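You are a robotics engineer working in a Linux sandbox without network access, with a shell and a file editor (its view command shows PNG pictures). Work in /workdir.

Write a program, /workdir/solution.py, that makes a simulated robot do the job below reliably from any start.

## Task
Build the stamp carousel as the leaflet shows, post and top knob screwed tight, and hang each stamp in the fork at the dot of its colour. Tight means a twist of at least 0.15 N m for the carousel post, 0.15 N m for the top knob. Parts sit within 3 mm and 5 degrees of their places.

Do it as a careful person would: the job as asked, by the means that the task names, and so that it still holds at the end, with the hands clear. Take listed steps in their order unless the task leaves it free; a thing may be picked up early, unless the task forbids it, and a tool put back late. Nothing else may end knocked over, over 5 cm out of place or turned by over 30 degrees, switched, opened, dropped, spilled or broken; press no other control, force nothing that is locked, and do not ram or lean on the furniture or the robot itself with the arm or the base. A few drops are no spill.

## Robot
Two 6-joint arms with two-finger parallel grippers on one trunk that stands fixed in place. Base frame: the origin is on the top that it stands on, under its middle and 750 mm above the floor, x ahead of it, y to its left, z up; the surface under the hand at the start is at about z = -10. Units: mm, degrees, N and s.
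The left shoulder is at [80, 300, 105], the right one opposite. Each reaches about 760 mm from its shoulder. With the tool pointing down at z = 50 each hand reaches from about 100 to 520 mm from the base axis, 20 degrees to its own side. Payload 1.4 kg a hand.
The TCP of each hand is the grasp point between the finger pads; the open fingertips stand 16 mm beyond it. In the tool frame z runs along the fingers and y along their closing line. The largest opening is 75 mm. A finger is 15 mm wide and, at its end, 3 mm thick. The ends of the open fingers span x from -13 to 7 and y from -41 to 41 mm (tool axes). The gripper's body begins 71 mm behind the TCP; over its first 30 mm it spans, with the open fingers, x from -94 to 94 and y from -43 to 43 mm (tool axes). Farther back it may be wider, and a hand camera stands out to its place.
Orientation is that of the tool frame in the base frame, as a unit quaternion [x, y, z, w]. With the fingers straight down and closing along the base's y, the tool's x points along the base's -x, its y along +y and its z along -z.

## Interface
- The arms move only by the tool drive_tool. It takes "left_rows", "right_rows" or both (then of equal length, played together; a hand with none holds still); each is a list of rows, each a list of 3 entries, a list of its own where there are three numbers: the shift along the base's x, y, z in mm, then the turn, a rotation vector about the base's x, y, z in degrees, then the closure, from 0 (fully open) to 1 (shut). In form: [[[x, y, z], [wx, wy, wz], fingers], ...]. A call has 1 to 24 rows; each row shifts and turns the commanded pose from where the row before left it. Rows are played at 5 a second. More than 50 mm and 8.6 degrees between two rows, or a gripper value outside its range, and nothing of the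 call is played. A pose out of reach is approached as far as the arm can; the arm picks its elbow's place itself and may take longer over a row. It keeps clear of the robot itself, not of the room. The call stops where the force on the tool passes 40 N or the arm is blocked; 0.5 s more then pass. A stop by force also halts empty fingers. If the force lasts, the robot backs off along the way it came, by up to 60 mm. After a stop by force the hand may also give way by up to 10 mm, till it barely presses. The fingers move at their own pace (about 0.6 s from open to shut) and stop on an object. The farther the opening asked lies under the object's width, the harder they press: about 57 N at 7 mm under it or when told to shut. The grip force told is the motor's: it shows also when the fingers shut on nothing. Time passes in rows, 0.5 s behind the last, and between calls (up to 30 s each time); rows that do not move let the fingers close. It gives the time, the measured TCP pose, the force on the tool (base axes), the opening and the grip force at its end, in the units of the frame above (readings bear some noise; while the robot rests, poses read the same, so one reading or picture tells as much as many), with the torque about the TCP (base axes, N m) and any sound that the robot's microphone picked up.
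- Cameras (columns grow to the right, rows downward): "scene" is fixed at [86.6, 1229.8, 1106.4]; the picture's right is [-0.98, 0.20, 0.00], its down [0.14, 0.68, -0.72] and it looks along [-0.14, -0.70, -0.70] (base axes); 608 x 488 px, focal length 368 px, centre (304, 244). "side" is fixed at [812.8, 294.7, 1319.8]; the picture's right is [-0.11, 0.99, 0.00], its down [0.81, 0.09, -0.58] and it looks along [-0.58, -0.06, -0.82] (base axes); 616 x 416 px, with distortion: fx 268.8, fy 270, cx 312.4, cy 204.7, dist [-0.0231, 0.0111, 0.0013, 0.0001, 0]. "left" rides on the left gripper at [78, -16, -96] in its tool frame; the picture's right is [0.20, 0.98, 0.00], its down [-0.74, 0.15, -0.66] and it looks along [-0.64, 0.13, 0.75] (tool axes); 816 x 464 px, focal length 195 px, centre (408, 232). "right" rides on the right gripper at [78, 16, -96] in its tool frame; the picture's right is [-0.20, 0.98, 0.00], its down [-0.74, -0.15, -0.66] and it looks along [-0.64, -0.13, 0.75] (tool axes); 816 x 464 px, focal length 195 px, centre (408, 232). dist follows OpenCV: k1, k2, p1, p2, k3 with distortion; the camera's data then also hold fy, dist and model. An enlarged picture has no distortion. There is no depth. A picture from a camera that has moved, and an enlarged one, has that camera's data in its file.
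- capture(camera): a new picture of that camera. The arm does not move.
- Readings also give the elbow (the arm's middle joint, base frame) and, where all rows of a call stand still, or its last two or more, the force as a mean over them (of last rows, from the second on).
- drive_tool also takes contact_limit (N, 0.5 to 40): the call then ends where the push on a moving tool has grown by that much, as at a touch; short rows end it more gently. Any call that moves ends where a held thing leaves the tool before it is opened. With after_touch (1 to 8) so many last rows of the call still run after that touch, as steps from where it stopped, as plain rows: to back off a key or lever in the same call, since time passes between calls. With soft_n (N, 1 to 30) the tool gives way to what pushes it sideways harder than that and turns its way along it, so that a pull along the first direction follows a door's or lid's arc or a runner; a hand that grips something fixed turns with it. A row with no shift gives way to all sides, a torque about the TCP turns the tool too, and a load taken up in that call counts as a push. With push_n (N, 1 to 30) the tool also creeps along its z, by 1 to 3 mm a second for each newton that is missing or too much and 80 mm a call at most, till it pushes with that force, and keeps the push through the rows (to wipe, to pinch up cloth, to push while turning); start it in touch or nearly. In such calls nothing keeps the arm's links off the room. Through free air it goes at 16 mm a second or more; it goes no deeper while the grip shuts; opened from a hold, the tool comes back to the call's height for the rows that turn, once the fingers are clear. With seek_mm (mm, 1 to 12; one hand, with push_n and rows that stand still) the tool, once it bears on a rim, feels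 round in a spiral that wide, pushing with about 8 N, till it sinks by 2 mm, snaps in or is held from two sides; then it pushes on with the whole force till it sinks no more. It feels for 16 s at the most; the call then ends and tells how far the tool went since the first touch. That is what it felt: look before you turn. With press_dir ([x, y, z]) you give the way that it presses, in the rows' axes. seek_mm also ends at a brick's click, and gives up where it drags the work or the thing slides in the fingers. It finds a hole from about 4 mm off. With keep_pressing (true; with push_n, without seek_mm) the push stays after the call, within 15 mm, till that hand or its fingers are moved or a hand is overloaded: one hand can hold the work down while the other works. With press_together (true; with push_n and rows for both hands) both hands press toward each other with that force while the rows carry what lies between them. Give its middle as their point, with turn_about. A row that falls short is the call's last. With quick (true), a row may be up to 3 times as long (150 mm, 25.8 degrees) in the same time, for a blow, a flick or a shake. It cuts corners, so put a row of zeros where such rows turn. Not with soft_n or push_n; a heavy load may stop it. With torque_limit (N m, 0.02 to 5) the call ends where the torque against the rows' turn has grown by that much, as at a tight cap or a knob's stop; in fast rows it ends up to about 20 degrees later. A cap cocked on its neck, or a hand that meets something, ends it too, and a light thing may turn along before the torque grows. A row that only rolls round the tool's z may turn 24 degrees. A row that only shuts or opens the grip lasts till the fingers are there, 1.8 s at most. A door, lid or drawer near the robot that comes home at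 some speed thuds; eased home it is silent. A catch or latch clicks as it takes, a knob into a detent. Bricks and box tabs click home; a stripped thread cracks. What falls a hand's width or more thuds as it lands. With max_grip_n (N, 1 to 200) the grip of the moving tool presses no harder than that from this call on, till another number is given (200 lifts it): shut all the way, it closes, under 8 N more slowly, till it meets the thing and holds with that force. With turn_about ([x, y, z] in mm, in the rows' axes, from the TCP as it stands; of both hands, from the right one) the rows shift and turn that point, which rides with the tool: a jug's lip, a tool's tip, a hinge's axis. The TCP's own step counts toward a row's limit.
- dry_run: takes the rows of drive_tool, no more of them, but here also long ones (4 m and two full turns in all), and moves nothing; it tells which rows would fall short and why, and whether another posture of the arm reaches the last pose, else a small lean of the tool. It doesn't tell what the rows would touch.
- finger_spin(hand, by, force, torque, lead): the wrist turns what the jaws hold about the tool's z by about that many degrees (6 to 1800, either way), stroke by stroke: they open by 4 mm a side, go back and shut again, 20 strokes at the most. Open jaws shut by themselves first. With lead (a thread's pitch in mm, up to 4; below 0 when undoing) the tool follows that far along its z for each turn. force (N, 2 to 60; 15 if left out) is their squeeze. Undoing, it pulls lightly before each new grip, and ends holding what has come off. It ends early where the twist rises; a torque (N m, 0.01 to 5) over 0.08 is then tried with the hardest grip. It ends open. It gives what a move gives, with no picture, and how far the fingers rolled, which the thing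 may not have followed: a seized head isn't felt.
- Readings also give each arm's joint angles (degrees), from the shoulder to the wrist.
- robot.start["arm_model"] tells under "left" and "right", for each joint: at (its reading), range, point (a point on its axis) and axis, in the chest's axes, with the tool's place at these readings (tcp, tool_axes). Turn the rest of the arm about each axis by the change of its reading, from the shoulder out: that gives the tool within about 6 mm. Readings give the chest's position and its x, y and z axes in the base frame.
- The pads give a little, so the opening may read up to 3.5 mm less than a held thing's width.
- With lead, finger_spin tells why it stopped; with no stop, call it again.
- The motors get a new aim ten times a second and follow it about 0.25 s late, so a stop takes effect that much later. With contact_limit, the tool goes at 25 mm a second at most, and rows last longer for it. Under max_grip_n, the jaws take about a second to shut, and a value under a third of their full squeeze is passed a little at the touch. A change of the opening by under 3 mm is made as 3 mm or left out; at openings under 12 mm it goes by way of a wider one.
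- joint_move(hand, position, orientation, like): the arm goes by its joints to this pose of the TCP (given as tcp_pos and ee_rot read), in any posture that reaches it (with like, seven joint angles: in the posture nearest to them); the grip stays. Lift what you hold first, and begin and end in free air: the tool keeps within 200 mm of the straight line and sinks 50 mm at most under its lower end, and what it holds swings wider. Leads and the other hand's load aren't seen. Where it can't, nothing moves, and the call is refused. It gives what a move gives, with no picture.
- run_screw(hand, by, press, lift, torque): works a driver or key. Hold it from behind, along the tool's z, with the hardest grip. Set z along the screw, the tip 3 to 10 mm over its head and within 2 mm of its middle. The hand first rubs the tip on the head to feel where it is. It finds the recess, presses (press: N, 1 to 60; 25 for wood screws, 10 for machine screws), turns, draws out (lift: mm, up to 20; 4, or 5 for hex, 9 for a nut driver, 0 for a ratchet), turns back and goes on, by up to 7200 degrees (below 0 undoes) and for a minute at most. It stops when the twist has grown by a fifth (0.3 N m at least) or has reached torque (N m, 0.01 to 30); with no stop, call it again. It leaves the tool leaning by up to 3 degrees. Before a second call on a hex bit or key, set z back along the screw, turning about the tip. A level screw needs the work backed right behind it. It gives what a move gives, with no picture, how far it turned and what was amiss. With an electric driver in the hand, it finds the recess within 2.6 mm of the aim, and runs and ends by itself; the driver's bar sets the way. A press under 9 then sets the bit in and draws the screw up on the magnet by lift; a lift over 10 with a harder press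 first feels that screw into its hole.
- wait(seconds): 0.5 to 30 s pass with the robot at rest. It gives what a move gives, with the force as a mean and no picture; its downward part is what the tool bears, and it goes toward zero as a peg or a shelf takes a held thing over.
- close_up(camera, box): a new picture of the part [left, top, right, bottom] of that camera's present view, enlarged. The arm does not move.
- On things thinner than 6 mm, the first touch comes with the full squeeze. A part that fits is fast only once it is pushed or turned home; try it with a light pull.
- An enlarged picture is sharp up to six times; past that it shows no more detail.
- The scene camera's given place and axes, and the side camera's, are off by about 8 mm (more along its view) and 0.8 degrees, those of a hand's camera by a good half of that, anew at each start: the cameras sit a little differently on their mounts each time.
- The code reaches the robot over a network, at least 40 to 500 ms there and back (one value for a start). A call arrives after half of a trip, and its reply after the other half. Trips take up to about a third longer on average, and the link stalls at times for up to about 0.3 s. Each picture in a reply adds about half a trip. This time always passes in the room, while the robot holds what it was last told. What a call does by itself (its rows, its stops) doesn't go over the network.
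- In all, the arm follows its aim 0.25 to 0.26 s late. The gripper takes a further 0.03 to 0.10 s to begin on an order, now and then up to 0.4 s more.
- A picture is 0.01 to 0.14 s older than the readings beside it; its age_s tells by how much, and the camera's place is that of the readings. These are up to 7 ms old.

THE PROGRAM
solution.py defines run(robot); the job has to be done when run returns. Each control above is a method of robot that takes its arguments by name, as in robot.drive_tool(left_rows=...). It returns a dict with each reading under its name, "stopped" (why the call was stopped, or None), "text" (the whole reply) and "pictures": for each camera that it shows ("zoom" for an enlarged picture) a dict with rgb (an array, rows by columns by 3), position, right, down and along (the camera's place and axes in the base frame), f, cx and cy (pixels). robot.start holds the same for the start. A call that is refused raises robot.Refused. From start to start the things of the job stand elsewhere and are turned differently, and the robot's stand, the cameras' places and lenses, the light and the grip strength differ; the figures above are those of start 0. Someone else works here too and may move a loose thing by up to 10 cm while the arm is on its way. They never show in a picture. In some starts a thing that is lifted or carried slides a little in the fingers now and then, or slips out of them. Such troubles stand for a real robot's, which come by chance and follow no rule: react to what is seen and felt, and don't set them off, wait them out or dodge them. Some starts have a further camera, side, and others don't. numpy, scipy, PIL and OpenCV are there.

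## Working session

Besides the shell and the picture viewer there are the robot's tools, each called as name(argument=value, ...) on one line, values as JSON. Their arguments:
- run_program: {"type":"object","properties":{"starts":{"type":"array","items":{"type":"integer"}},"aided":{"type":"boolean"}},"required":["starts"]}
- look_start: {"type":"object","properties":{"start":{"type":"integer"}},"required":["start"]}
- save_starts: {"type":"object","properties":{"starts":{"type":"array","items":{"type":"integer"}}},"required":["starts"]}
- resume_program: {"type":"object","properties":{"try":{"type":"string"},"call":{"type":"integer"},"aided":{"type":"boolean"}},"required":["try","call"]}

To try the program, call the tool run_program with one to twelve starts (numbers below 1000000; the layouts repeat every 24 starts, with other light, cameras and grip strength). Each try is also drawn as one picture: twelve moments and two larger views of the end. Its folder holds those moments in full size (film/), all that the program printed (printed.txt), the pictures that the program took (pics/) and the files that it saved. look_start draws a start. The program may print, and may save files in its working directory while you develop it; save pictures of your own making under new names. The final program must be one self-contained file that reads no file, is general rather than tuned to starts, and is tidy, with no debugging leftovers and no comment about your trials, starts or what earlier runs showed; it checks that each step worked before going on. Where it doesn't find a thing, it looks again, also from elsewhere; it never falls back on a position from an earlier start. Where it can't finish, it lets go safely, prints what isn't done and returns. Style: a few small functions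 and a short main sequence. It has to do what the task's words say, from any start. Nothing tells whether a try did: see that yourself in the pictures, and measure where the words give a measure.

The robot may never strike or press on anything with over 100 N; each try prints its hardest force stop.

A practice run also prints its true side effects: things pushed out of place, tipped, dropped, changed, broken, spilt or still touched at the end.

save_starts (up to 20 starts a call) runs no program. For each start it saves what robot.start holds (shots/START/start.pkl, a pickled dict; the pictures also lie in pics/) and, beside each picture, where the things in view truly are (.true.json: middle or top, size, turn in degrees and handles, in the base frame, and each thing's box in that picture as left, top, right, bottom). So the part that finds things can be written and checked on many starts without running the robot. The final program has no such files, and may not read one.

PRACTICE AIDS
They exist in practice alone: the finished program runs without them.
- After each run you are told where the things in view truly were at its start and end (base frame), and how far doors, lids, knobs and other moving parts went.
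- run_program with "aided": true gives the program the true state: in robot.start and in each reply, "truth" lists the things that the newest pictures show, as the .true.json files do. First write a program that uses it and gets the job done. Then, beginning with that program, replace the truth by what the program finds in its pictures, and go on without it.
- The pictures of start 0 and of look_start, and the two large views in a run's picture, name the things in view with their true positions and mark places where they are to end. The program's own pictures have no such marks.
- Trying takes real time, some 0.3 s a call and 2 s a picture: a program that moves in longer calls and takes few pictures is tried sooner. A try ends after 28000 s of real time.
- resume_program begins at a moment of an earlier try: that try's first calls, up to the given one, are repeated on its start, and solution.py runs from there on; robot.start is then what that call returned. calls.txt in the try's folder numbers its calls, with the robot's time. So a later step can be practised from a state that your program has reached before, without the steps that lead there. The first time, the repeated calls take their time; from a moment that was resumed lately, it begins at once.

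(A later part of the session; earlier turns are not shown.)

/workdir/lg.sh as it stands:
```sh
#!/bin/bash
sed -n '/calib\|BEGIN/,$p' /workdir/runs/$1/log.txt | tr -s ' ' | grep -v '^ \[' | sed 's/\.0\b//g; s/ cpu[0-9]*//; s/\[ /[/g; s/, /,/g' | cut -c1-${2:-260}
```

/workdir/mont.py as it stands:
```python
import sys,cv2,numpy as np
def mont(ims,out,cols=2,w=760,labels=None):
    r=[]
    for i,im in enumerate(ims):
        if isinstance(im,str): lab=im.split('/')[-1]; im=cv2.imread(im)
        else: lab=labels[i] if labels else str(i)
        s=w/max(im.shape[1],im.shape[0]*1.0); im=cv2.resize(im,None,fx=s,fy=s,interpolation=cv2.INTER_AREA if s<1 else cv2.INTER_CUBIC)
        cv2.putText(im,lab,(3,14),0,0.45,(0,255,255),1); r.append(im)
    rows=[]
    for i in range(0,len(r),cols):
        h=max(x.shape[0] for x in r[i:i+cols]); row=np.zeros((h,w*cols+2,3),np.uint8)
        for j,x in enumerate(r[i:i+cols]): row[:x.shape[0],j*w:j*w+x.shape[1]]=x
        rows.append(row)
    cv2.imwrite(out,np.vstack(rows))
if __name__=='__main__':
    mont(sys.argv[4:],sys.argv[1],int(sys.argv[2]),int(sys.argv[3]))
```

run_program(starts=[332,334], aided=true)

```text
start 332: the program ran to its end; ended at 1994 s after 765 calls; force stops 0; side effects: none; picture: runs/047_start332/film.png
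truly, at the start (base frame, mm): carousel foot middle [304.0, 177.0, 11.0], turned 140.0 degrees; brass collar middle [384.0, 295.0, 11.0], turned 73.0 degrees; red urgent stamp middle [163.0, -37.0, 35.0], turned -10.0 degrees; blue copy stamp middle [182.0, 78.0, 35.0], turned -137.0 degrees; green paid stamp middle [207.0, -62.0, 35.0], turned -137.0 degrees; yellow draft stamp middle [141.0, 122.0, 35.0], turned -137.0 degrees; purple filed stamp middle [85.0, -45.0, 8.0], turned -21.0 degrees; white sent stamp middle [298.0, 24.0, 33.0], turned -172.0 degrees; orange void stamp middle [-46.0, 160.0, 27.0], turned -24.0 degrees; black checked stamp middle [250.0, 117.0, 14.0], turned -12.0 degrees; stamp wheel middle [536.0, 307.0, 15.0], turned -136.0 degrees; nylon spacer middle [457.0, 509.0, 2.0], turned -118.0 degrees; carousel post middle [518.0, 170.0, 56.0], turned -136.0 degrees; top knob middle [503.0, 447.0, 18.0], turned -127.0 degrees; carousel parts board middle [505.0, 313.0, 7.0], turned -136.0 degrees; carousel leaflet middle [531.0, -29.0, 130.0], turned -139.0 degrees
truly, at the end (base frame, mm): carousel foot middle [304.0, 177.0, 11.0], turned 139.0 degrees; red urgent stamp middle [289.0, 243.0, 68.0], turned -168.0 degrees; blue copy stamp middle [247.0, 213.0, 68.0], turned -122.0 degrees; green paid stamp middle [239.0, 162.0, 68.0], turned -78.0 degrees; yellow draft stamp middle [267.0, 119.0, 68.0], turned -31.0 degrees; purple filed stamp middle [319.0, 112.0, 68.0], turned 13.0 degrees; white sent stamp middle [362.0, 142.0, 68.0], turned 58.0 degrees; orange void stamp middle [370.0, 193.0, 68.0], turned 103.0 degrees; black checked stamp middle [340.0, 234.0, 68.0], turned 148.0 degrees; stamp wheel middle [304.0, 178.0, 86.0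], turned -167.0 degrees; nylon spacer middle [304.0, 177.0, 100.0], turned 178.0 degrees; carousel post middle [304.0, 177.0, 64.0], turned -151.0 degrees; top knob middle [304.0, 177.0, 118.0], turned -173.0 degrees; carousel parts board middle [505.0, 313.0, 7.0], turned -136.0 degrees; carousel leaflet middle [531.0, -29.0, 130.0], turned -139.0 degrees; stamp board middle [175.0, 30.0, 1.0], turned -137.0 degrees
The post is tightened with 0.30 N m.
The knob is tightened with 0.72 N m.
Setback with the purple stamp: the purple stamp is not where it was
The carousel is built and all stamps hang.

start 334: the program ran to its end; ended at 1557 s after 779 calls; force stops 0; side effects: none; picture: runs/047_start334/film.png
truly, at the start (base frame, mm): carousel foot middle [425.0, 148.0, 6.0], turned 130.0 degrees; brass collar middle [490.0, 236.0, 3.0], turned -115.0 degrees; red urgent stamp middle [232.0, -39.0, 30.0], turned -139.0 degrees; blue copy stamp middle [303.0, 123.0, 22.0], turned 40.0 degrees; green paid stamp middle [223.0, -146.0, 3.0], turned -33.0 degrees; yellow draft stamp middle [220.0, 83.0, 30.0], turned 23.0 degrees; purple filed stamp middle [173.0, -21.0, 30.0], turned 62.0 degrees; white sent stamp middle [317.0, -28.0, 30.0], turned 172.0 degrees; orange void stamp middle [55.0, 120.0, 22.0], turned -34.0 degrees; black checked stamp middle [346.0, 68.0, 22.0], turned -176.0 degrees; stamp wheel middle [631.0, 286.0, 9.0], turned -139.0 degrees; nylon spacer middle [491.0, 496.0, -3.0], turned 64.0 degrees; carousel post middle [605.0, 150.0, 51.0], turned -139.0 degrees; top knob middle [548.0, 380.0, 12.0], turned 133.0 degrees; carousel parts board middle [600.0, 294.0, 1.0], turned -139.0 degrees; stamp board middle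 [241.0, 9.0, -4.0], turned -139.0 degrees
truly, at the end (base frame, mm): carousel foot middle [425.0, 148.0, 6.0], turned 129.0 degrees; brass collar middle [490.0, 229.0, 1.0], turned -116.0 degrees; red urgent stamp middle [232.0, -39.0, 30.0], turned -139.0 degrees; blue copy stamp middle [303.0, 123.0, 22.0], turned 40.0 degrees; green paid stamp middle [223.0, -146.0, 3.0], turned -33.0 degrees; yellow draft stamp middle [220.0, 83.0, 30.0], turned 23.0 degrees; purple filed stamp middle [173.0, -21.0, 30.0], turned 62.0 degrees; white sent stamp middle [317.0, -28.0, 30.0], turned 172.0 degrees; orange void stamp middle [55.0, 120.0, 22.0], turned -34.0 degrees; black checked stamp middle [346.0, 68.0, 22.0], turned -176.0 degrees; stamp wheel middle [631.0, 286.0, 9.0], turned -139.0 degrees; nylon spacer middle [491.0, 496.0, -3.0], turned 64.0 degrees; carousel post middle [425.0, 148.0, 59.0], turned -138.0 degrees; top knob middle [548.0, 380.0, 12.0], turned 133.0 degrees; stamp board middle [241.0, 9.0, -4.0], turned -139.0 degrees; carousel leaflet middle [578.0, -69.0, 124.0], turned -137.0 degrees
Setback with the post: the carousel is not where it was
The post is tightened with 0.30 N m.
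Setback with the collar: missed the collar
Setback with the collar: missed the collar
Setback with the collar: missed the collar
Setback with the collar: the collar is not where it was
Setback with the collar: missed the collar
Setback with the collar: missed the collar
Setback with the collar: missed the collar
Setback with the collar: missed the collar
Setback with the collar: the wheel is not where it was
Setback with the collar: the wheel is not where it was
Not done: collar, wheel, spacer, knob, yellow stamp, green stamp, blue stamp, red stamp, black stamp, orange stamp, white stamp, purple stamp
```

```bash
cd /workdir; cat l.sh v.sh; grep -n -i "collar\|TROUBLE\|BEGIN" runs/047_start334/log.txt | cut -c1-200 | head -90
```

```text
#!/bin/bash
# l.sh RUN pattern before after
./lg.sh $1 ${5:-150} | sed 's/ [0-9]*s\]/]/; s/-0\.\([] ]\)/0\1/g; s/\.\([] ]\)/\1/g' | grep -E -m${6:-9} -B${3:-0} -A${4:-0} "$2"
#!/bin/bash
# v.sh cols width RUN k k k [RUN k k ...]
c=$1; w=$2; shift 2; f=()
for a in "$@"; do if [[ $a == *start* ]]; then r=$a; else f+=(/workdir/runs/$r/fits/$(printf %03d $a)[ab]_*); fi; done
python3 /workdir/mont.py /tmp/m.png $c $w "${f[@]}"
15:[30 35s cpu5] find_parts 9 ['post', 'collar', 'spacer', 'knob', 'red stamp', 'blue stamp', 'green stamp', 'yellow stamp', 'purple stamp', 'white stamp', 'orange stamp', 'black stamp']
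60:[78 164s cpu47] examine collar [482. 236.  12.] off 3.0 FOUND err [-3. -0. -9.] y0 t34 lean 35 votes []
62:[78 164s cpu47] #36 examine collar 1.80 at [480.1 235.2   3.4] lean 35.0 moved [ 0.  0.  0.  0.  0. -0.] err [-7. -2. -3.] y0 t34
63:[78 164s cpu47] #37 examine collar 1.80 at [485.7 245.3   2.2] lean 33.0 moved [ 0.  0.  0.  0. -0.  0.] err [-1.  8. -4.] y0 t34
68:[82 171s cpu47] BEGIN install post
79:[97 210s cpu48] TROUBLE the carousel is not where it was ['run', 'run', 'build', 'attempt', 'install', 'stack_on', 'refit_stack']
80:[97 210s cpu48] BEGIN recover post
105:[168 337s cpu54] BEGIN install post
141:[289 677s cpu56] BEGIN install collar
143:[291 683s cpu56] #69 refit collar 0.77 at [477.7 234.7   1.3] lean 34.9 moved [-6.4 -2.6  3.9 -0.   0.1  0.2] err [-9. -3. -5.] y0 t34
147:[297 705s cpu56] TROUBLE missed the collar ['attempt', 'install', 'stack_on', 'fetch', 'pick', 'clasp', 'pinch']
148:[297 705s cpu56] BEGIN recover collar
153:[313 724s cpu57] #74 check_seat collar 0.16 at [420.9 149.1  62.6] lean 0.6 moved [ 0.  0.  0. -0. -0.  0.] err [-64. -86.  57.] y0 t34
154:[313 724s cpu57] seat collar False False score 0.32
156:[316 728s cpu57] #76 check_seat collar 0.13 at [419.5 143.6  62.8] lean 0.3 moved [0. 0. 0. 0. 0. 0.] err [-65. -92.  57.] y0 t34
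157:[316 728s cpu57] seat collar False False score 0.24
159:[319 733s cpu58] #78 check_seat collar 0.17 at [414.2 147.   62.8] lean 0.7 moved [ 0.  0.  0.  0. -0.  0.] err [-70. -88.  57.] y0 t34
160:[319 733s cpu58] seat collar False False score 0.30
161:[353 796s cpu59] find_parts 17 ['collar']
162:[357 803s cpu59] examine collar [482. 236.  12.] off 3.0 FOUND err [ -2.  -2. -12.] y0 t34 lean 34 votes []
164:[357 803s cpu59] #79 examine collar 1.78 at [481.3 242.4   1.9] lean 33.4 moved [ 0.  0.  0.  0. -0.  0.] err [-6.  5. -5.] y0 t34
165:[357 803s cpu59] #80 examine collar 1.78 at [481.1 231.3   2.9] lean 33.8 moved [ 0.  0.  0.  0.  0. -0.] err [-6. -6. -4.] y0 t34
166:[357 803s cpu59] DONE recover collar:[490.0, 236.0, 3.0] y-115.0 t34
167:[357 803s cpu59] BEGIN install collar
169:[360 810s cpu59] #81 refit collar 0.95 at [486.  245.6   3.1] lean 32.8 moved [ 0.8 10.3  8.2 -1.   0.5 -2.1] err [-1.  8. -3.] y0 t34
172:[365 828s cpu60] TROUBLE missed the collar ['attempt', 'install', 'stack_on', 'fetch', 'pick', 'clasp', 'pinch']
173:[365 828s cpu60] BEGIN recover collar
178:[381 846s cpu60] #86 check_seat collar 0.09 at [423.1 149.4  62.8] lean 0.6 moved [ 0.  0.  0. -0.  0.  0.] err [-62. -82.  58.] y0 t27
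179:[381 846s cpu60] seat collar False False score 0.29
181:[384 850s cpu61] #88 check_seat collar 0.14 at [421.1 146.5  66.4] lean 1.1 moved [ 0.  0.  0. -0.  0.  0.] err [-64. -85.  62.] y0 t27
182:[384 850s cpu61] seat collar False False score 0.28
184:[387 855s cpu61] #90 check_seat collar 0.18 at [416.4 156.8  64.2] lean 0.8 moved [ 0.  0.  0. -0. -0. -0.] err [-69. -75.  60.] y0 t27
185:[387 855s cpu61] seat collar False False score 0.22
186:[421 921s cpu62] find_parts 17 ['collar']
187:[425 928s cpu63] examine collar [482. 236.  12.] off 6.0 FOUND err [ -2.  -3. -12.] y0 t27 lean 27 votes []
189:[425 928s cpu63] #91 examine collar 1.53 at [481.8 237.6   1.2] lean 26.6 moved [ 0.  0.  0.  0.  0. -0.] err [-6.  5. -4.] y0 t27
190:[425 928s cpu63] #92 examine collar 1.53 at [480.5 225.6   6.8] lean 35.7 moved [0. 0. 0. 0. 0. 0.] err [-7. -8.  1.] y0 t27
191:[425 928s cpu63] DONE recover collar:[491.0, 232.0, 2.0] y-119.0 t27
192:[425 928s cpu63] BEGIN install collar
194:[427 932s cpu63] #93 refit collar 0.85 at [479.6 231.9   2.5] lean 27.6 moved [-6.1  2.3  9.3  0.6 -0.7  0.1] err [-8. -1. -3.] y0 t27
197:[432 950s cpu63] TROUBLE missed the collar ['attempt', 'install', 'stack_on', 'fetch', 'pick', 'clasp', 'pinch']
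198:[432 950s cpu63] BEGIN recover collar
203:[448 968s cpu64] #98 check_seat collar 0.16 at [420.3 148.9  62.2] lean 0.7 moved [ 0.  0.  0. -0.  0. -0.] err [-65. -82.  58.] y0 t27
204:[448 968s cpu64] seat collar False False score 0.30
206:[451 972s cpu64] #100 check_seat collar 0.16 at [416.9 134.5  62.2] lean 0.5 moved [ 0.  0.  0. -0. -0. -0.] err [-69. -97.  58.] y0 t27
207:[451 972s cpu64] seat collar False False score 0.21
209:[454 978s cpu64] #102 check_seat collar 0.21 at [414.4 146.9  63. ] lean 0.7 moved [0. 0. 0. 0. 0. 0.] err [-71. -84.  59.] y0 t27
210:[454 978s cpu64] seat collar False False score 0.30
211:[488 1040s cpu65] find_parts 17 ['collar']
212:[492 1047s cpu66] examine collar [478. 232.  12.] off 8.0 FOUND err [ -2.  -3. -10.] y0 t27 lean 27 votes []
214:[492 1047s cpu66] #103 examine collar 1.61 at [481.8 237.6   1.3] lean 26.6 moved [ 0.  0.  0.  0.  0. -0.] err [-6.  5. -4.] y0 t27
215:[492 1047s cpu66] #104 examine collar 1.61 at [481.9 226.3   2.3] lean 28.1 moved [0. 0. 0. 0. 0. 0.] err [-6. -7. -3.] y0 t27
216:[492 1047s cpu66] DONE recover collar:[491.0, 232.0, 2.0] y-119.0 t27
217:[492 1047s cpu66] BEGIN install collar
219:[494 1051s cpu66] #105 refit collar 0.36 at [478.  232.1  -4.2] lean 28.3 moved [-7.8  2.5  0.5  1.2 -1.2  0.6] err [-10.  -1.  -9.] y0 t27
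220:[494 1051s cpu66] TROUBLE the collar is not where it was ['install', 'stack_on', 'fetch', 'pick', 'clasp', 'reach_for', 'refit']
221:[494 1051s cpu66] BEGIN recover collar
226:[507 1064s cpu67] #110 check_seat collar 0.17 at [420.  148.9  62.1] lean 0.7 moved [ 0.  0.  0.  0. -0. -0.] err [-66. -82.  58.] y0 t27
227:[507 1064s cpu67] seat collar False False score 0.30
229:[510 1069s cpu67] #112 check_seat collar 0.17 at [417.1 134.4  62.3] lean 0.4 moved [ 0.  0.  0. -0.  0. -0.] err [-68. -97.  58.] y0 t27
230:[510 1069s cpu67] seat collar False False score 0.23
232:[513 1074s cpu67] #114 check_seat collar 0.20 at [414.7 146.8  62.8] lean 0.7 moved [ 0.  0.  0. -0.  0. -0.] err [-71. -85.  58.] y0 t27
233:[513 1074s cpu67] seat collar False False score 0.31
234:[547 1137s cpu68] find_parts 17 ['collar']
235:[551 1144s cpu69] examine collar [478. 232.  12.] off 8.0 FOUND err [ -1.   3. -10.] y0 t27 lean 27 votes []
237:[551 1144s cpu69] #115 examine collar 1.50 at [482.  237.5   1.4] lean 26.6 moved [ 0.  0.  0. -0.  0.  0.] err [-5.  5. -4.] y0 t27
238:[551 1144s cpu69] #116 examine collar 1.50 at [481.  225.6   4.3] lean 29.8 moved [ 0.  0.  0. -0.  0. -0.] err [-7. -8. -1.] y0 t27
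239:[551 1144s cpu69] DONE recover collar:[491.0, 232.0, 2.0] y-119.0 t27
240:[551 1144s cpu69] BEGIN install collar
242:[554 1151s cpu69] #117 refit collar 0.93 at [488.5 239.8   2.5] lean 25.7 moved [ 2.5  4.3  7.1 -0.5  0.8  0.3] err [ 1.  7. -3.] y0 t27
245:[559 1168s cpu69] TROUBLE missed the collar ['attempt', 'install', 'stack_on', 'fetch', 'pick', 'clasp', 'pinch']
246:[559 1168s cpu69] BEGIN recover collar
251:[575 1187s cpu70] #122 check_seat collar 0.21 at [414.7 147.   63. ] lean 0.7 moved [ 0.  0.  0.  0. -0.  0.] err [-70. -81.  59.] y0 t23
252:[575 1187s cpu70] seat collar False False score 0.27
254:[578 1191s cpu70] #124 check_seat collar 0.17 at [420.7 145.9  66.1] lean 1.2 moved [ 0.  0.  0.  0.  0. -0.] err [-64. -82.  63.] y0 t23
255:[578 1191s cpu70] seat collar False False score 0.28
257:[581 1195s cpu70] #126 check_seat collar 0.18 at [417.2 156.8  64.1] lean 0.8 moved [ 0.  0.  0. -0. -0.  0.] err [-67. -72.  61.] y0 t23
258:[581 1195s cpu70] seat collar False False score 0.22
259:[615 1262s cpu71] find_parts 17 ['collar']
260:[619 1268s cpu72] examine collar [478. 232.  12.] off 8.0 FOUND err [-2.  3. -8.] y0 t23 lean 22 votes []
262:[619 1268s cpu72] #127 examine collar 1.60 at [480.3 234.4   0.3] lean 22.5 moved [ 0.  0.  0. -0.  0. -0.] err [-6.  5. -4.] y0 t23
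263:[619 1268s cpu72] #128 examine collar 1.60 at [482.  225.    0.5] lean 33.5 moved [ 0.  0.  0.  0. -0. -0.] err [-5. -5. -4.] y0 t23
264:[619 1268s cpu72] DONE recover collar:[490.0, 229.0, 1.0] y-116.0 t23
265:[619 1268s cpu72] BEGIN install collar
267:[621 1271s cpu72] #129 refit collar 0.91 at [478.3 222.7   1.9] lean 23.3 moved [-6.  -9.7  5.6  0.9 -0.2  1.7] err [-8. -7. -2.] y0 t23
270:[626 1289s cpu72] TROUBLE missed the collar ['attempt', 'install', 'stack_on', 'fetch', 'pick', 'clasp', 'pinch']
271:[626 1289s cpu72] BEGIN recover collar
276:[642 1308s cpu73] #134 check_seat collar 0.10 at [419.8 153.2  62.7] lean 0.6 moved [0. 0. 0. 0. 0. 0.] err [-65. -75.  59.] y0 t23
277:[642 1308s cpu73] seat collar False False score 0.28
279:[645 1313s cpu73] #136 check_seat collar 0.13 at [414.8 137.5  62.7] lean 0.4 moved [ 0.  0.  0.  0. -0.  0.] err [-70. -91.  59.] y0 t23
```

```bash
cd /workdir; grep -n -i "black\|TROUBLE\|find_parts" runs/047_start332/log.txt | cut -c1-200 | head -40
```

```text
15:[30 36s cpu5] find_parts 9 ['post', 'collar', 'spacer', 'knob', 'red stamp', 'blue stamp', 'green stamp', 'yellow stamp', 'purple stamp', 'white stamp', 'orange stamp', 'black stamp']
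52:[71 148s cpu46] examine black stamp [508. 454.  20.] off 429.0 no votes [0.77, 0.0]
54:[71 148s cpu46] #32 examine black stamp 0.65 at [472.1 486.7  26.2] lean 101.2 moved [ 0.  0.  0.  0. -0.  0.] err [247. 350.   3.] y55 t76
55:[71 148s cpu46] #33 examine black stamp 0.65 at [472.  479.9  26.5] lean 98.5 moved [ 0.  0.  0. -0. -0. -0.] err [246. 342.   5.] y54 t76
56:[75 160s cpu49] examine black stamp [454. 417.  56.] off 367.0 no votes [0.51, -0.0]
58:[75 160s cpu49] #34 examine black stamp 0.62 at [489.2 447.6   3.7] lean 0.4 moved [0. 0. 0. 0. 0. 0.] err [244. 332.  17.] y41 t76
59:[75 160s cpu49] #35 examine black stamp 0.62 at [484.1 428.6   4.7] lean 0.2 moved [ 0.  0.  0.  0. -0. -0.] err [239. 313.  18.] y44 t76
60:[79 170s cpu56] examine black stamp [544.  99.  20.] off 299.0 no votes [-1.46, 0.0]
62:[79 170s cpu56] #36 examine black stamp 0.65 at [573.4 122.6  21. ] lean 89.9 moved [0. 0. 0. 0. 0. 0.] err [305. -12.   4.] y-38 t76
63:[79 170s cpu56] #37 examine black stamp 0.65 at [563.5 109.5  19.4] lean 88.3 moved [0. 0. 0. 0. 0. 0.] err [294. -25.   3.] y-40 t76
64:[83 183s cpu59] examine black stamp [248. 132.  20.] off 16.0 FOUND err [-1. -3.  2.] y-0 t76 lean 75 votes [-0.97, -1.29]
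66:[83 183s cpu59] #38 examine black stamp 1.16 at [236.7  80.5   6.6] lean 74.6 moved [ 0.  0.  0.  0.  0. -0.] err [-3. -7. -2.] y180 t76
67:[83 183s cpu59] #39 examine black stamp 1.16 at [239.6  84.5   9.2] lean 75.3 moved [ 0.  0.  0.  0.  0. -0.] err [-0. -3. -0.] y-178 t76
139:[217 572s cpu66] #65 refit black stamp 0.53 at [239.8  82.2  10.2] lean 76.3 moved [ 1.1 -2.3 -0.3 -1.4  1.4  1.4] err [-0. -5.  0.] y-0 t76
142:[223 589s cpu66] #66 measure_load black stamp 0.78 at [238.7  80.4  38.6] lean 77.2 moved [-0.1 -2.   0.9 -1.1  0.3  0.2] err [-0. -6.  2.] y-1 t77
143:[226 600s cpu66] #67 measure_load black stamp 0.73 at [239.1 334.3  28.1] lean 0.3 moved [-0.1 -0.1  0.4 -0.1  0.2 -0. ] err [ 0.  1. -4.] y-0 t0
147:[233 622s cpu67] #68 refit black stamp 0.78 at [240.9 335.5  -2.6] lean 0.4 moved [ 0.9  0.5 -2.6 -0.4 -0.   0.1] err [ 2.  1. -3.] y0 t0
148:[233 622s cpu67] #69 refit black stamp 0.79 at [240.9 335.6  -2.6] lean 0.3 moved [ 0.   0.  -0.  -0.3 -0.   0. ] err [ 2.  1. -3.] y0 t0
315:[513 1415s cpu78] BEGIN install black stamp
317:[515 1418s cpu78] #135 refit black stamp 0.66 at [241.2 335.8  -3.4] lean 0.4 moved [ 0.2  0.2 -0.8  0.4 -0.4 -0.4] err [ 2.  1. -3.] y-0 t0
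318:[515 1418s cpu78] #136 refit black stamp 0.64 at [241.  335.8  -3.5] lean 0.2 moved [-0.1  0.  -0.1  0.  -0.2  0.2] err [ 2.  1. -3.] y-0 t0
321:[521 1435s cpu79] #137 measure_load black stamp 0.56 at [241.5 336.2  25.5] lean 0.5 moved [ 0.9  1.   1.  -0.1 -0.3 -0. ] err [ 2.  2. -3.] y-0 t0
324:[526 1448s cpu79] #139 measure_load black stamp 0.61 at [355.6 262.6  52. ] lean 3.4 moved [ 0.4 -0.3  0.4 -0.2 -0.5  0. ] err [ 3. -1. -2.] y-0 t2
330:[536 1467s cpu79] #143 check_seat black stamp 0.51 at [337.8 231.8  39.9] lean 3.2 moved [0. 0. 0. 0. 0. 0.] err [ 2. -1. -2.] y-0 t3
331:[536 1467s cpu79] seat black stamp True True score 1.01
332:[536 1467s cpu79] DONE install black stamp:[339.0, 235.0, 69.0] y150.0 t3
397:[630 1718s cpu93] TROUBLE the purple stamp is not where it was ['hang', 'fetch', 'set_aside', 'pick', 'clasp', 'reach_for', 'refit']
415:[646 1730s cpu95] #181 check_seat black stamp 0.60 at [331.5 237.2  37.9] lean 0.3 moved [ 0.  0.  0.  0. -0. -0.] err [-1.  2. -3.] y0 t0
416:[646 1730s cpu95] seat black stamp True True score 1.16
423:[686 1808s cpu97] find_parts 17 ['purple stamp']
487:[762 1988s cpu109] #216 check_seat black stamp 0.53 at [335.9 233.1  38.5] lean 0.3 moved [ 0.  0.  0.  0. -0.  0.] err [ 1.  0. -2.] y-0 t0
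488:[762 1988s cpu109] seat black stamp True True score 1.07
```

```bash
cd /workdir; sed -n '141,147p;167,172p;192,197p;240,245p;265,270p' runs/047_start334/log.txt | cut -c1-200; ./v.sh 4 400 047_start334 36 69 81 93 105 117 129
```

```text
[289 677s cpu56] BEGIN install collar
[289 677s cpu56] grasp fetch left -12 75 cost 13
[291 683s cpu56] #69 refit collar 0.77 at [477.7 234.7   1.3] lean 34.9 moved [-6.4 -2.6  3.9 -0.   0.1  0.2] err [-9. -3. -5.] y0 t34
[293 690s cpu56] rock settle [462.7 221.1  42.7] [-1.8  0.3  1.4  0.1 -0.  -0. ] [ 1. -0.  0.] 39.8
[295 698s cpu56] rock settle [473.1 227.2  15.9] [ 1.7 -1.3 -1.6  0.   0.  -0.1] [ 6. -1.  0.] 39.8
[296 703s cpu56] rock settle [470.7 229.7  17.7] [-0.7  1.2  0.2  0.  -0.1 -0. ] [ 2. -1.  1.] 39.8
[297 705s cpu56] TROUBLE missed the collar ['attempt', 'install', 'stack_on', 'fetch', 'pick', 'clasp', 'pinch']
[357 803s cpu59] BEGIN install collar
[357 803s cpu59] grasp fetch left 40 315 cost 17
[360 810s cpu59] #81 refit collar 0.95 at [486.  245.6   3.1] lean 32.8 moved [ 0.8 10.3  8.2 -1.   0.5 -2.1] err [-1.  8. -3.] y0 t34
[362 818s cpu59] rock settle [471.3 255.6  46.6] [-0.   0.3 -1.2  0.1  0.1  0.2] [ 2.  0. -0.] 40.0
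[364 825s cpu60] rock settle [479.1 245.9  21. ] [-0.2  0.1  0.4 -0.   0.  -0.1] [2. 0. 1.] 40.0
[365 828s cpu60] TROUBLE missed the collar ['attempt', 'install', 'stack_on', 'fetch', 'pick', 'clasp', 'pinch']
[425 928s cpu63] BEGIN install collar
[425 928s cpu63] grasp fetch left -12 45 cost 18
[427 932s cpu63] #93 refit collar 0.85 at [479.6 231.9   2.5] lean 27.6 moved [-6.1  2.3  9.3  0.6 -0.7  0.1] err [-8. -1. -3.] y0 t27
[429 940s cpu63] rock settle [470.7 218.6  43.7] [-0.4 -0.2 -0.3 -0.1  0.1 -0. ] [ 5. -1.  0.] 40.0
[431 947s cpu63] rock settle [474.6 226.1  20.4] [-0.5 -0.3  0.9 -0.1 -0.  -0.2] [ 4. -1. -0.] 40.0
[432 950s cpu63] TROUBLE missed the collar ['attempt', 'install', 'stack_on', 'fetch', 'pick', 'clasp', 'pinch']
[551 1144s cpu69] BEGIN install collar
[551 1144s cpu69] grasp fetch left 32 300 cost 23
[554 1151s cpu69] #117 refit collar 0.93 at [488.5 239.8   2.5] lean 25.7 moved [ 2.5  4.3  7.1 -0.5  0.8  0.3] err [ 1.  7. -3.] y0 t27
[556 1159s cpu69] rock settle [479.2 247.2  47.6] [-0.6  0.7 -0.6  0.1  0.1 -0.1] [-3.  0. -0.] 40.0
[558 1166s cpu69] rock settle [483.8 239.7  19.9] [-0.1 -0.  -0.9 -0.  -0.1  0.1] [ 2. -1.  0.] 40.0
[559 1168s cpu69] TROUBLE missed the collar ['attempt', 'install', 'stack_on', 'fetch', 'pick', 'clasp', 'pinch']
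[619 1268s cpu72] BEGIN install collar
[619 1268s cpu72] grasp fetch left -12 135 cost 16
[621 1271s cpu72] #129 refit collar 0.91 at [478.3 222.7   1.9] lean 23.3 moved [-6.  -9.7  5.6  0.9 -0.2  1.7] err [-8. -7. -2.] y0 t23
[623 1279s cpu72] rock settle [465.7 217.6  43.3] [-0.6 -0.6 -1.1 -0.   0.1  0. ] [ 2.  0. -0.] 40.0
[625 1286s cpu72] rock settle [472.  220.3  18.5] [-1.2  0.4 -0.9 -0.1 -0.   0. ] [ 2. -0. -0.] 40.0
[626 1289s cpu72] TROUBLE missed the collar ['attempt', 'install', 'stack_on', 'fetch', 'pick', 'clasp', 'pinch']
```

View /tmp/m.png

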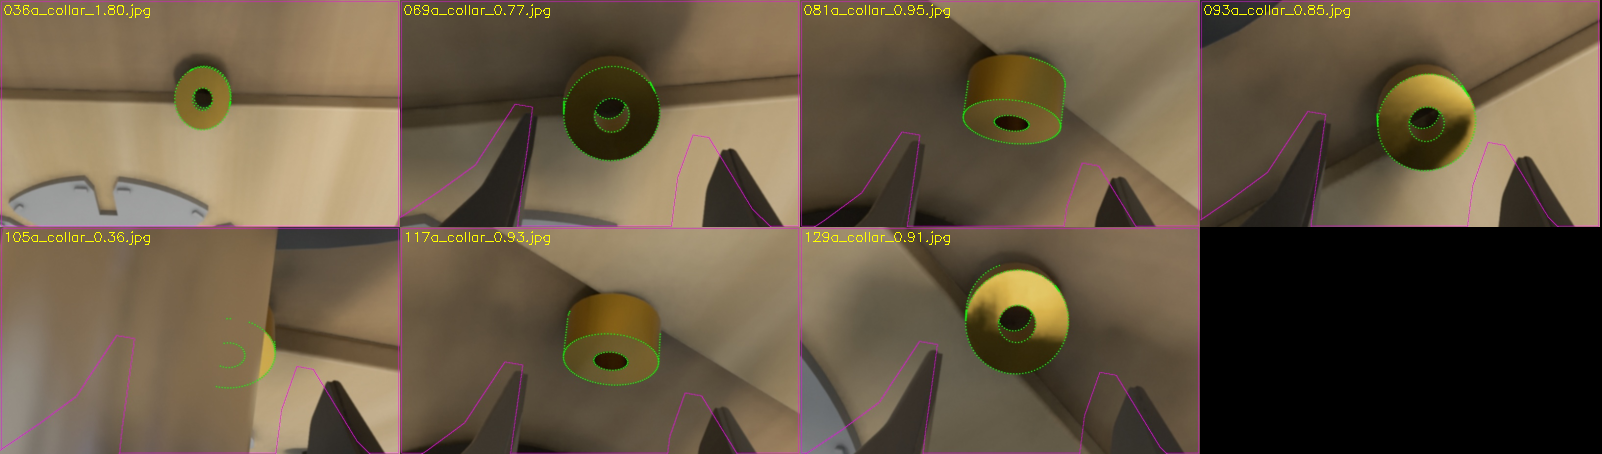

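```bash
cd /workdir; cat src/20_arm.py; cat dev/off.py
```

```text
# ---------------------------------------------------------------- arms

# An arm's calibration, by rows: joint offsets, sag per N m, play, mount twist, camera twist.
USUAL = np.array([[0, 0, 0, -1, 0, 0], [0, .04, .06, .22, .85, 0], [.15, 0, 0, .1, .15, .3],
                  [0, 0, 5, 0, -.8, 0], [0, 0, 0, 0, 0, 0]])
SPREAD = np.array([[.7, .7, .7, 2.5, 2.5, 2.5], [0, .04, .08, .3, .5, 0], [.07, .03, .03, .07, .1, .2],
                   [3, 3, 6, .5, .5, .1], [4, 4, 4, .5, .5, .5]])
CAMERAS = {"left": pose((77.9, -16.6, -96.8), (-34.32, -27.94, 74.72)),
           "right": pose((78.7, 17.3, -96.9), (-29.5, -36.24, 96.83))}
STIFFNESS = np.radians([80, 80, 80, 10, 10, 10])
ROCKING = np.outer(np.r_[np.repeat(1.9 * (-.9) ** np.arange(11), 2), 0, 0], (-1, -1, 1, -1, 1, -1))
WIDE_OPEN = 75


class Arm:
    """Moves an arm by its true joint angles, q, making up for its errors and its friction."""

    def __init__(self, robot, name, commands):
        self.robot, self.name = robot, name
        self.commands = commands  # the commanded poses of both arms, since a stop of either resets both
        self.nominal_mount = pose((60, 300 if name == "left" else -300, 105))
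        self.calibration, self.play, self.load = USUAL.copy(), np.zeros(6), None
        self.bias, self.balance = np.zeros(6), np.ones(3)
        self.motors = self.aim = self.reading(robot.start)
        self.gap = self.opening = robot.start[name + "_finger_gap"]
        self.ready, self.twist = False, 0
        self.berth, self.haven, self.shunned = self.q, self.tool, []

    @property
    def mount(self):
        return nudged(self.nominal_mount, self.calibration[3])

    @property
    def camera(self):
        return nudged(CAMERAS[self.name], self.calibration[4])

    @property
    def q(self):
        return self.motors + self.error(self.motors, self.play)

    @property
    def tool(self):
        return self.tool_at(self.motors, self.play)

    def error(self, motors, play):
        offset, sag, backlash = self.calibration[:3]
        return offset + sag * weight(motors) - backlash * play

    def tool_at(self, motors, play):
        return self.mount @ links(motors + self.error(motors, play))[-1]

    def solve(self, T):
        return joints(inv(self.mount) @ T)

    def slack(self, q):
        return slack(q - self.calibration[0])

    def lead(self, q, sense, press=0):
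        """How far each motor's aim must lead for the joint to move up (sense 1) or down (-1), pressing down (N)."""
        frames, carried = links(q), self.load.newtons if self.load else 0
        load = torques(frames, frames[-1][..., :3, 3], (press - carried) * EZ)
        band = [.4, .31, .34, .6, .7, .75] + abs(weight(q) + load) * [0, .115, .125, .65, .72, 0]
        return sense * band + self.bias - (.03 * weight(q) + load) / STIFFNESS

    def reading(self, reply):
        turn = Rotation.from_quat(reply[self.name + "_ee_rot"]).as_rotvec(degrees=True)
        return joints(inv(self.nominal_mount) @ pose(reply[self.name + "_tcp_pos"], turn))

    def take(self, reply):
        motors = self.reading(reply)
        self.play = np.clip(self.play + 4 * np.sign(self.aim - motors) * abs(motors - self.motors), -1, 1)
        self.motors, self.gap = motors, reply[self.name + "_finger_gap"]
        self.twist = reply[self.name + "_wrist_torque"][2]
        if self.load:
            self.load.T = self.tool @ self.load.in_hand

    def reset_aim(self):
        """Makes the commanded pose known again by setting it to where the arm is."""
        self.aim = np.clip(self.motors, LOWEST - 1, HIGHEST + 1)
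        T = self.commands[self.name] = self.nominal_mount @ links(self.aim)[-1]
        like = self.robot.wait(seconds=.5)[self.name + "_joint angles"]
        with suppress(self.robot.Refused):
            self.take(self.robot.joint_move(hand=self.name, position=T[:3, 3].tolist(), like=like,
                                            orientation=Rotation.from_matrix(T[:3, :3]).as_quat().tolist()))

    def row(self, aim):
        """The row that leads to an aim, rounded as the robot rounds it so that no error adds up."""
        command = self.commands[self.name]
        step = twist_between(command, self.nominal_mount @ links(aim)[-1])
        shift, turn = step[:3].round(1), step[3:].round(2)
        self.aim, self.commands[self.name] = aim, nudged(command, np.r_[shift, turn])
        return [shift.tolist(), turn.tolist(), float(np.clip(1 - self.opening / WIDE_OPEN, 0, 1))]

    def drive(self, aims, **options):
        """Plays motor aims, one to a row."""
        if self.name not in self.commands:
            self.reset_aim()
        for first in range(0, len(aims), 24):
            rows = [self.row(aim) for aim in aims[first:first + 24]]
            reply = self.robot.drive_tool(**{self.name + "_rows": rows}, **options)
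            self.take(reply)
            if reply["stopped"] or "out of reach" in reply["text"]:
                self.aim = self.motors
                self.commands.clear()
                raise Trouble(reply["stopped"] or "out of reach")

    def paced(self, aims, pace):
        """Evenly spaced aims along a chain of them, then a short rest."""
        aims = resampled(np.vstack([self.aim, aims]), 8 * len(aims))
        T = links(aims)[-1]
        steps = twist_between(T[:-1], T[1:])
        way = np.r_[0, np.cumsum(np.maximum(norm(steps[:, :3]) / 45, norm(steps[:, 3:]) / 8) + 1e-6)]
        return np.vstack([resampled(aims, int(way[-1] / pace) + 1, way)[1:]] + 4 * [aims[-1]])

    def aims(self, q, sense, press=0):
        if self.slack(q).min() < -6:
            raise Trouble("out of reach")
        return np.clip(q - self.error(q, sense) + self.lead(q, sense, press), LOWEST - 1.8, HIGHEST + 1.8)

    def follow(self, path, pace=1., press=0, **options):
        sense = np.zeros((len(path) + 1, 6))
        for i, step in enumerate(np.diff(np.vstack([self.q, path]), axis=0)):
            sense[i + 1] = np.clip(sense[i] + step / .15, -1, 1)
        self.drive(self.paced(self.aims(path, sense[1:], press), pace), **options)

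    def through(self, poses, pace=.25, **options):
        self.follow(self.solve(poses), pace, **options)

    def line(self, goal, pace=.25):
        self.through(nudged(self.tool, np.outer(np.linspace(0, 1, 13)[1:], twist_between(self.tool, goal))), pace)

    def rock(self, goal):
        """Eases the tool onto a nearby pose with small fading swings, which cancel the friction."""
        self.drive(self.aims(self.solve(goal), ROCKING), quick=True)
        self.play = np.zeros(6)

    def settle(self, goal, tolerance=1.5):
        """Brings the tool to a pose in free air."""
        if norm(twist_between(self.tool, goal)) > 6:
            self.line(goal)
        misses = []
        while not misses or misses[-1] > tolerance + (len(misses) / 5) ** 2:
            if len(misses) > 2 and min(misses[-3:]) > 8:
                raise Trouble("the hand is blocked")
            self.rock(goal)
            self.bias += (self.aim - self.motors - self.lead(self.q, 0)).clip(-1, 1) / (2.2 + len(misses))
            misses.append(norm(twist_between(self.tool, goal)))

    def grip(self, opening, force=200):
        self.opening = opening
        self.drive(3 * [self.aim], max_grip_n=force)

    def pinches(self, part):
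        return -4 < self.gap - part.width < 2


def resampled(path, steps, way=None):
    way = np.arange(len(path)) if way is None else way
    return np.stack([np.interp(np.linspace(0, way[-1], steps + 1), way, column) for column in path.T], -1)


import sys,glob,pickle,os,json,time
sys.path.insert(0,'/workdir');sys.path.insert(0,'/workdir/dev')
for f in sorted(glob.glob('/workdir/src/*.py')): exec(compile(open(f).read(),f,'exec'))
from mont import mont
def wrap(angle): return (angle + 180) % 360 - 180
np.set_printoptions(precision=2,suppress=True,linewidth=220)
def oldlog(n): return pickle.load(open(sorted(glob.glob(f'/workdir/runs/{n}*'))[-1]+'/log.pkl','rb'))
class Fake:
    def __init__(s,l):
        n=l['cam'];s.l=l;s.start={n+'_tcp_pos':l['p'],n+'_ee_rot':Rotation.from_matrix(l['R']).as_quat(),n+'_finger_gap':l['gap']}
    def capture(s,camera): return {'pictures':{camera:s.l}}
def oldview(l): return View(Arm(Fake(l),l['cam'],{}))
def draw(v,bodies=(),others=(),mask=True,im=None,col=(0,255,0)):
    im=(255*(v.image[:,:,::-1]/255)**.75).astype(np.uint8).copy() if im is None else im
    if mask: im[cv2.morphologyEx(v.free,cv2.MORPH_GRADIENT,np.ones((2,2),np.uint8))>0]=(255,0,255)
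    for b in bodies:
        for u in v.project(v.edges(b,[*bodies,*others])[0]): cv2.circle(im,tuple((u*16).astype(int)),14,col,-1,cv2.LINE_AA,4)
    return im
def records(run):
    d=sorted(glob.glob(f'/workdir/runs/{run}'))[-1];R=[]
    with open(d+'/rec.pkl','rb') as f:
        while 1:
            try:R.append(pickle.load(f))
            except EOFError:break
    files=[f for f in sorted(glob.glob(d+'/pics/*.png'),key=lambda f:int(os.path.basename(f).split('_')[0]))]
    shots=[p for n,name,kw,r in R[1:] for p in r['pictures'].values()]
    for p,f in zip(shots,files[len(files)-len(shots):]):p['file']=f
    for k,p in R[0][3]['pictures'].items():p['file']=d+f'/pics/000_{k}.png'
    return R
def withrgb(r): return dict(r,pictures={k:dict(p,rgb=cv2.imread(p['file'])[:,:,::-1].copy()) for k,p in r['pictures'].items()})
def tp(r,n):return pose(r[n+'_tcp_pos'],Rotation.from_quat(r[n+'_ee_rot']).as_rotvec(degrees=True))
def cp(p):return pose(p['position'],Rotation.from_matrix(np.array([p['right'],p['down'],p['along']]).T).as_rotvec(degrees=True))
def truths(R):
    T={}
    for n,name,kw,r in R:
        for t in r.get('truth') or []:
            if 'centre' in t and t['centre'][2]>-50:T.setdefault(t['name'],t)
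    return T
class Stills:
    """serves the recorded pictures of one standstill"""
    def __init__(s,R): s.start=withrgb(R[0][3])
    def capture(s,camera): return withrgb(s.now[0][1])
    def close_up(s,camera,box): return withrgb(min([x for x in s.now if 'box' in x[0]],key=lambda x:abs(np.array(x[0]['box'])-box).sum())[1]) if len(s.now)>1 else {'pictures':{'zoom':s.capture(camera)['pictures'][camera]}}
def refine_shape(make,p0,sigma,items,reaches=(2,1.5,1,.7,.5,.5,.4)):
    """items: [views, T, spread, others]"""
    p=np.array(p0,float);sigma=np.array(sigma,float)
    for mm in reaches:
        H=np.diag(1/sigma**2);g=H@(p0-p);sh=[]
        for it in items:
            views,T,spread,others=it;b=make(p);b.T=T;sh.append(fit([b],views,spread,others,reach=max(mm,.5))[0]);T=it[1]=b.T;rows=[]
            for v in views:
                step=max(6/v.scale(T[:3,3]),norm(b.bounds[1]-b.bounds[0])/150)*1.0137;eye=apply(inv(T),v.eye)
                P,A=joined(b.edges(eye,step));ok=v.shows(apply(T,P),[b,*others]);Pw=apply(T,P)[ok];Aw=A[ok]@T[:3,:3].T
                px=np.clip(mm*v.scale(T[:3,3]),2,30);off,clear,J=v.match(Pw,Aw,T[:3,3],px);uv,nn=v.trace(Pw,Aw);K=[]
                for i in range(len(p)):
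                    P2=joined(make(p+1e-4*np.eye(len(p))[i]).edges(eye,step))[0]
                    K.append(((v.project(apply(T,P2)[ok])-uv)*nn).sum(1)*1e4 if len(P2)==len(P) else 0*off)
                w=np.sqrt(clear/(px/4)**2/(1+(off/(px/4))**2)/6);rows.append(w[:,None]*np.c_[J,np.array(K).T,off])
            M=np.vstack(rows);M=M.T@M;M[:6,:6]+=np.diag(1/np.square(spread,dtype=float));S=M[6:,6:]-M[6:,:6]@np.linalg.solve(M[:6,:6],M[:6,6:])
            H+=S[:-1,:-1];g+=S[:-1,-1]
        p+=np.linalg.solve(H,g)*1.3
    print('shape',p,'+-',np.sqrt(np.diag(inv(H))),'share',np.mean(sh).round(2),len(sh));return p
def loadall(f):
    R=[]
    with open(f,'rb') as g:
        while 1:
            try:R.append(pickle.load(g))
            except EOFError:return R
class FixedArm:
    def __init__(s,pic,T,tool,gap):s.robot=s;s.name='x';s.balance=1;s.pic=pic;s.motors=s.play=None;s.gap=gap;s.camera=inv(tool)@T;s.t=tool
    def capture(s,camera):return {'pictures':{'x':s.pic}}
    def tool_at(s,*a):return s.t
_RC={}
def view_of(run,n,T,tool,gap):
    if run not in _RC:_RC[run]={x[0]:x[3] for x in records(run)}
    return View(FixedArm(list(withrgb(_RC[run][n])['pictures'].values())[0],T,tool,gap))
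def fits_of(runs,name,minshare=0):
    for run in runs:
        for k,bodies,views,share,others in loadall(sorted(glob.glob(f'/workdir/runs/{run}'))[-1]+'/fits.pkl'):
            for n,T in bodies:
                if n.endswith(name) and share>=minshare:
                    P=make_parts();O=[]
                    for m,U in others+bodies:
                        if m in P and m!=n:P[m].T=U;O.append(P[m])
                    yield run,k,[view_of(run,*v) for v in views[-2:]],T,O
def crop(v,b,im,m=1.25):
    u=v.project(apply(b.T,grid(*b.bounds.T)));c=(u.min(0)+u.max(0))/2;h=int(np.ptp(u,axis=0).max()/2*m)
    return cv2.getRectSubPix(im,(2*h,2*h),tuple(map(float,c)))
def replay_survey(run):
    """calibrated whole views of a recorded survey (cached)"""
    cache=f'/workdir/runs/{run}/survey.pkl';R=records(run);rob=Stills(R);cell=Cell(rob);P=cell.parts
    if not os.path.exists(cache):
        stands=[];out=[]
        for n,name,kw,r in R[1:]:
            if name=='capture':stands.append([])
            if r['pictures'] and stands:stands[-1].append((kw,r,n))
        for arm in cell.arms:
            n=arm.name;M=inv(tp(R[0][3],n))@cp(R[0][3]['pictures'][n]);fing=None;S=[];VV=[]
            for st in [s for s in stands if s[0][0]['camera']==n][:9]:
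                st=[x for x in st if x[2]<st[0][2]+4]+[(R[st[0][2]-1][2],R[st[0][2]-1][3],0)]*(R[st[0][2]-1][1]=='close_up')
                rob.now=st;m=joints(inv(arm.nominal_mount)@cp(list(st[-1][1]['pictures'].values())[0])@inv(M));arm.play=np.clip(m-arm.motors,-1,1);arm.motors=m
                if fing is None:fing=sight_fingers(arm);calibrate(arm,fing,[],[])
                v=View(arm);VV.append(v);v.n=st[0][2]
                S+=filter(None,[sight_landmark(arm,v,b,sp) for b,sp in((P['wheel'],spot_wheel),(P['foot'],spot_foot))])
                v.state=(joints(inv(arm.nominal_mount)@cp(st[0][1]['pictures'][n])@inv(M)),arm.play)
                calibrate(arm,fing,S,[b for b in(P['wheel'],P['foot']) if b.T is not None and n=='left'])
            for v in VV:v.locate();out.append((v.n,v.T,v.tool,v.gap))
            print(run,n,[(s.body.name[0],twist_between(s.body.T,arm.tool_at(*s.state)@arm.camera@s.seen)[2].round(1)) for s in S])
        pickle.dump((out,P['wheel'].T,P['foot'].T),open(cache,'wb'))
    out,P['wheel'].T,P['foot'].T=pickle.load(open(cache,'rb'));T=truths(R);f,w=T['carousel foot'],T['stamp wheel']
    a=wrap(bearing(P['wheel'].T[:3,3]-P['foot'].T[:3,3])-bearing(np.subtract(w['centre'],f['centre'])))
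    G=turned(EZ,a,P['foot'].T[:3,3])@pose(-np.array([*f['centre'][:2],f['foot_top_z'][0]]))
    for t in T.values():t['at']=apply(G,t['centre']);t['turn']=t['yaw']+a
    views=[view_of(run,*v) for v in out]
    for v,o in zip(views,out):v.arm.name=list(_RC[run][o[0]]['pictures'])[0]
    for arm in cell.arms:
        V=[v for v in views if v.arm.name==arm.name]
        if V:arm.balance=130/np.ma.median(colours_at(V,apply(P['wheel'].T,circle(4*EZ,56,9)[0])),(0,1)).filled(130)
        for v in V:v.image*=arm.balance
    _RC.clear();return cell,views,T
def zooms(run,name):
    D=pickle.load(open(f'/workdir/runs/{run}/out.pkl','rb'));V=[]
    for n,arm,v in D['views']:
        if n==name:V.append(view_of(run,*v));V[-1].image*=D['balance'][arm];V[-1].arm.name=arm
    t=D['truth'].get(name)
    if t:
        t['at']=apply(D['G'],t['centre']);t['T']=D['G']@turned(EZ,t['yaw'],(*t['centre'][:2],t['foot_top_z'][0]))
    return V,t
def revive(s, robot=None, made=None):
    made = {} if made is None else made
    if isinstance(s, tuple) and len(s) == 4 and isinstance(s[0], str) and s[0] == 'obj':
        if s[2] not in made:
            o = made[s[2]] = object.__new__(globals()[s[1]]); vars(o).update(revive(s[3], robot, made))
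            if s[1] == 'Arm': o.robot = robot
            if getattr(o,'name','') in make_parts():
                keep={k:vars(o)[k] for k in('T','in_hand','mounted') if k in vars(o)};o.__dict__=dict(vars(make_parts()[o.name]),**keep)
        return made[s[2]]
    if isinstance(s, list): return [revive(x, robot, made) for x in s]
    if isinstance(s, dict): return {k: revive(v, robot, made) for k, v in s.items()}
    return s
def states(run): return loadall(f'/workdir/runs/{run}/states.pkl')
def notes(run): return {x[0]:x for x in loadall(f'/workdir/runs/{run}/fits.pkl')}
def note_view(run,x):
    v=view_of(run,*x[2][-1]);v.image*=x[7][-1];v.n=x[2][-1][0];return v
```

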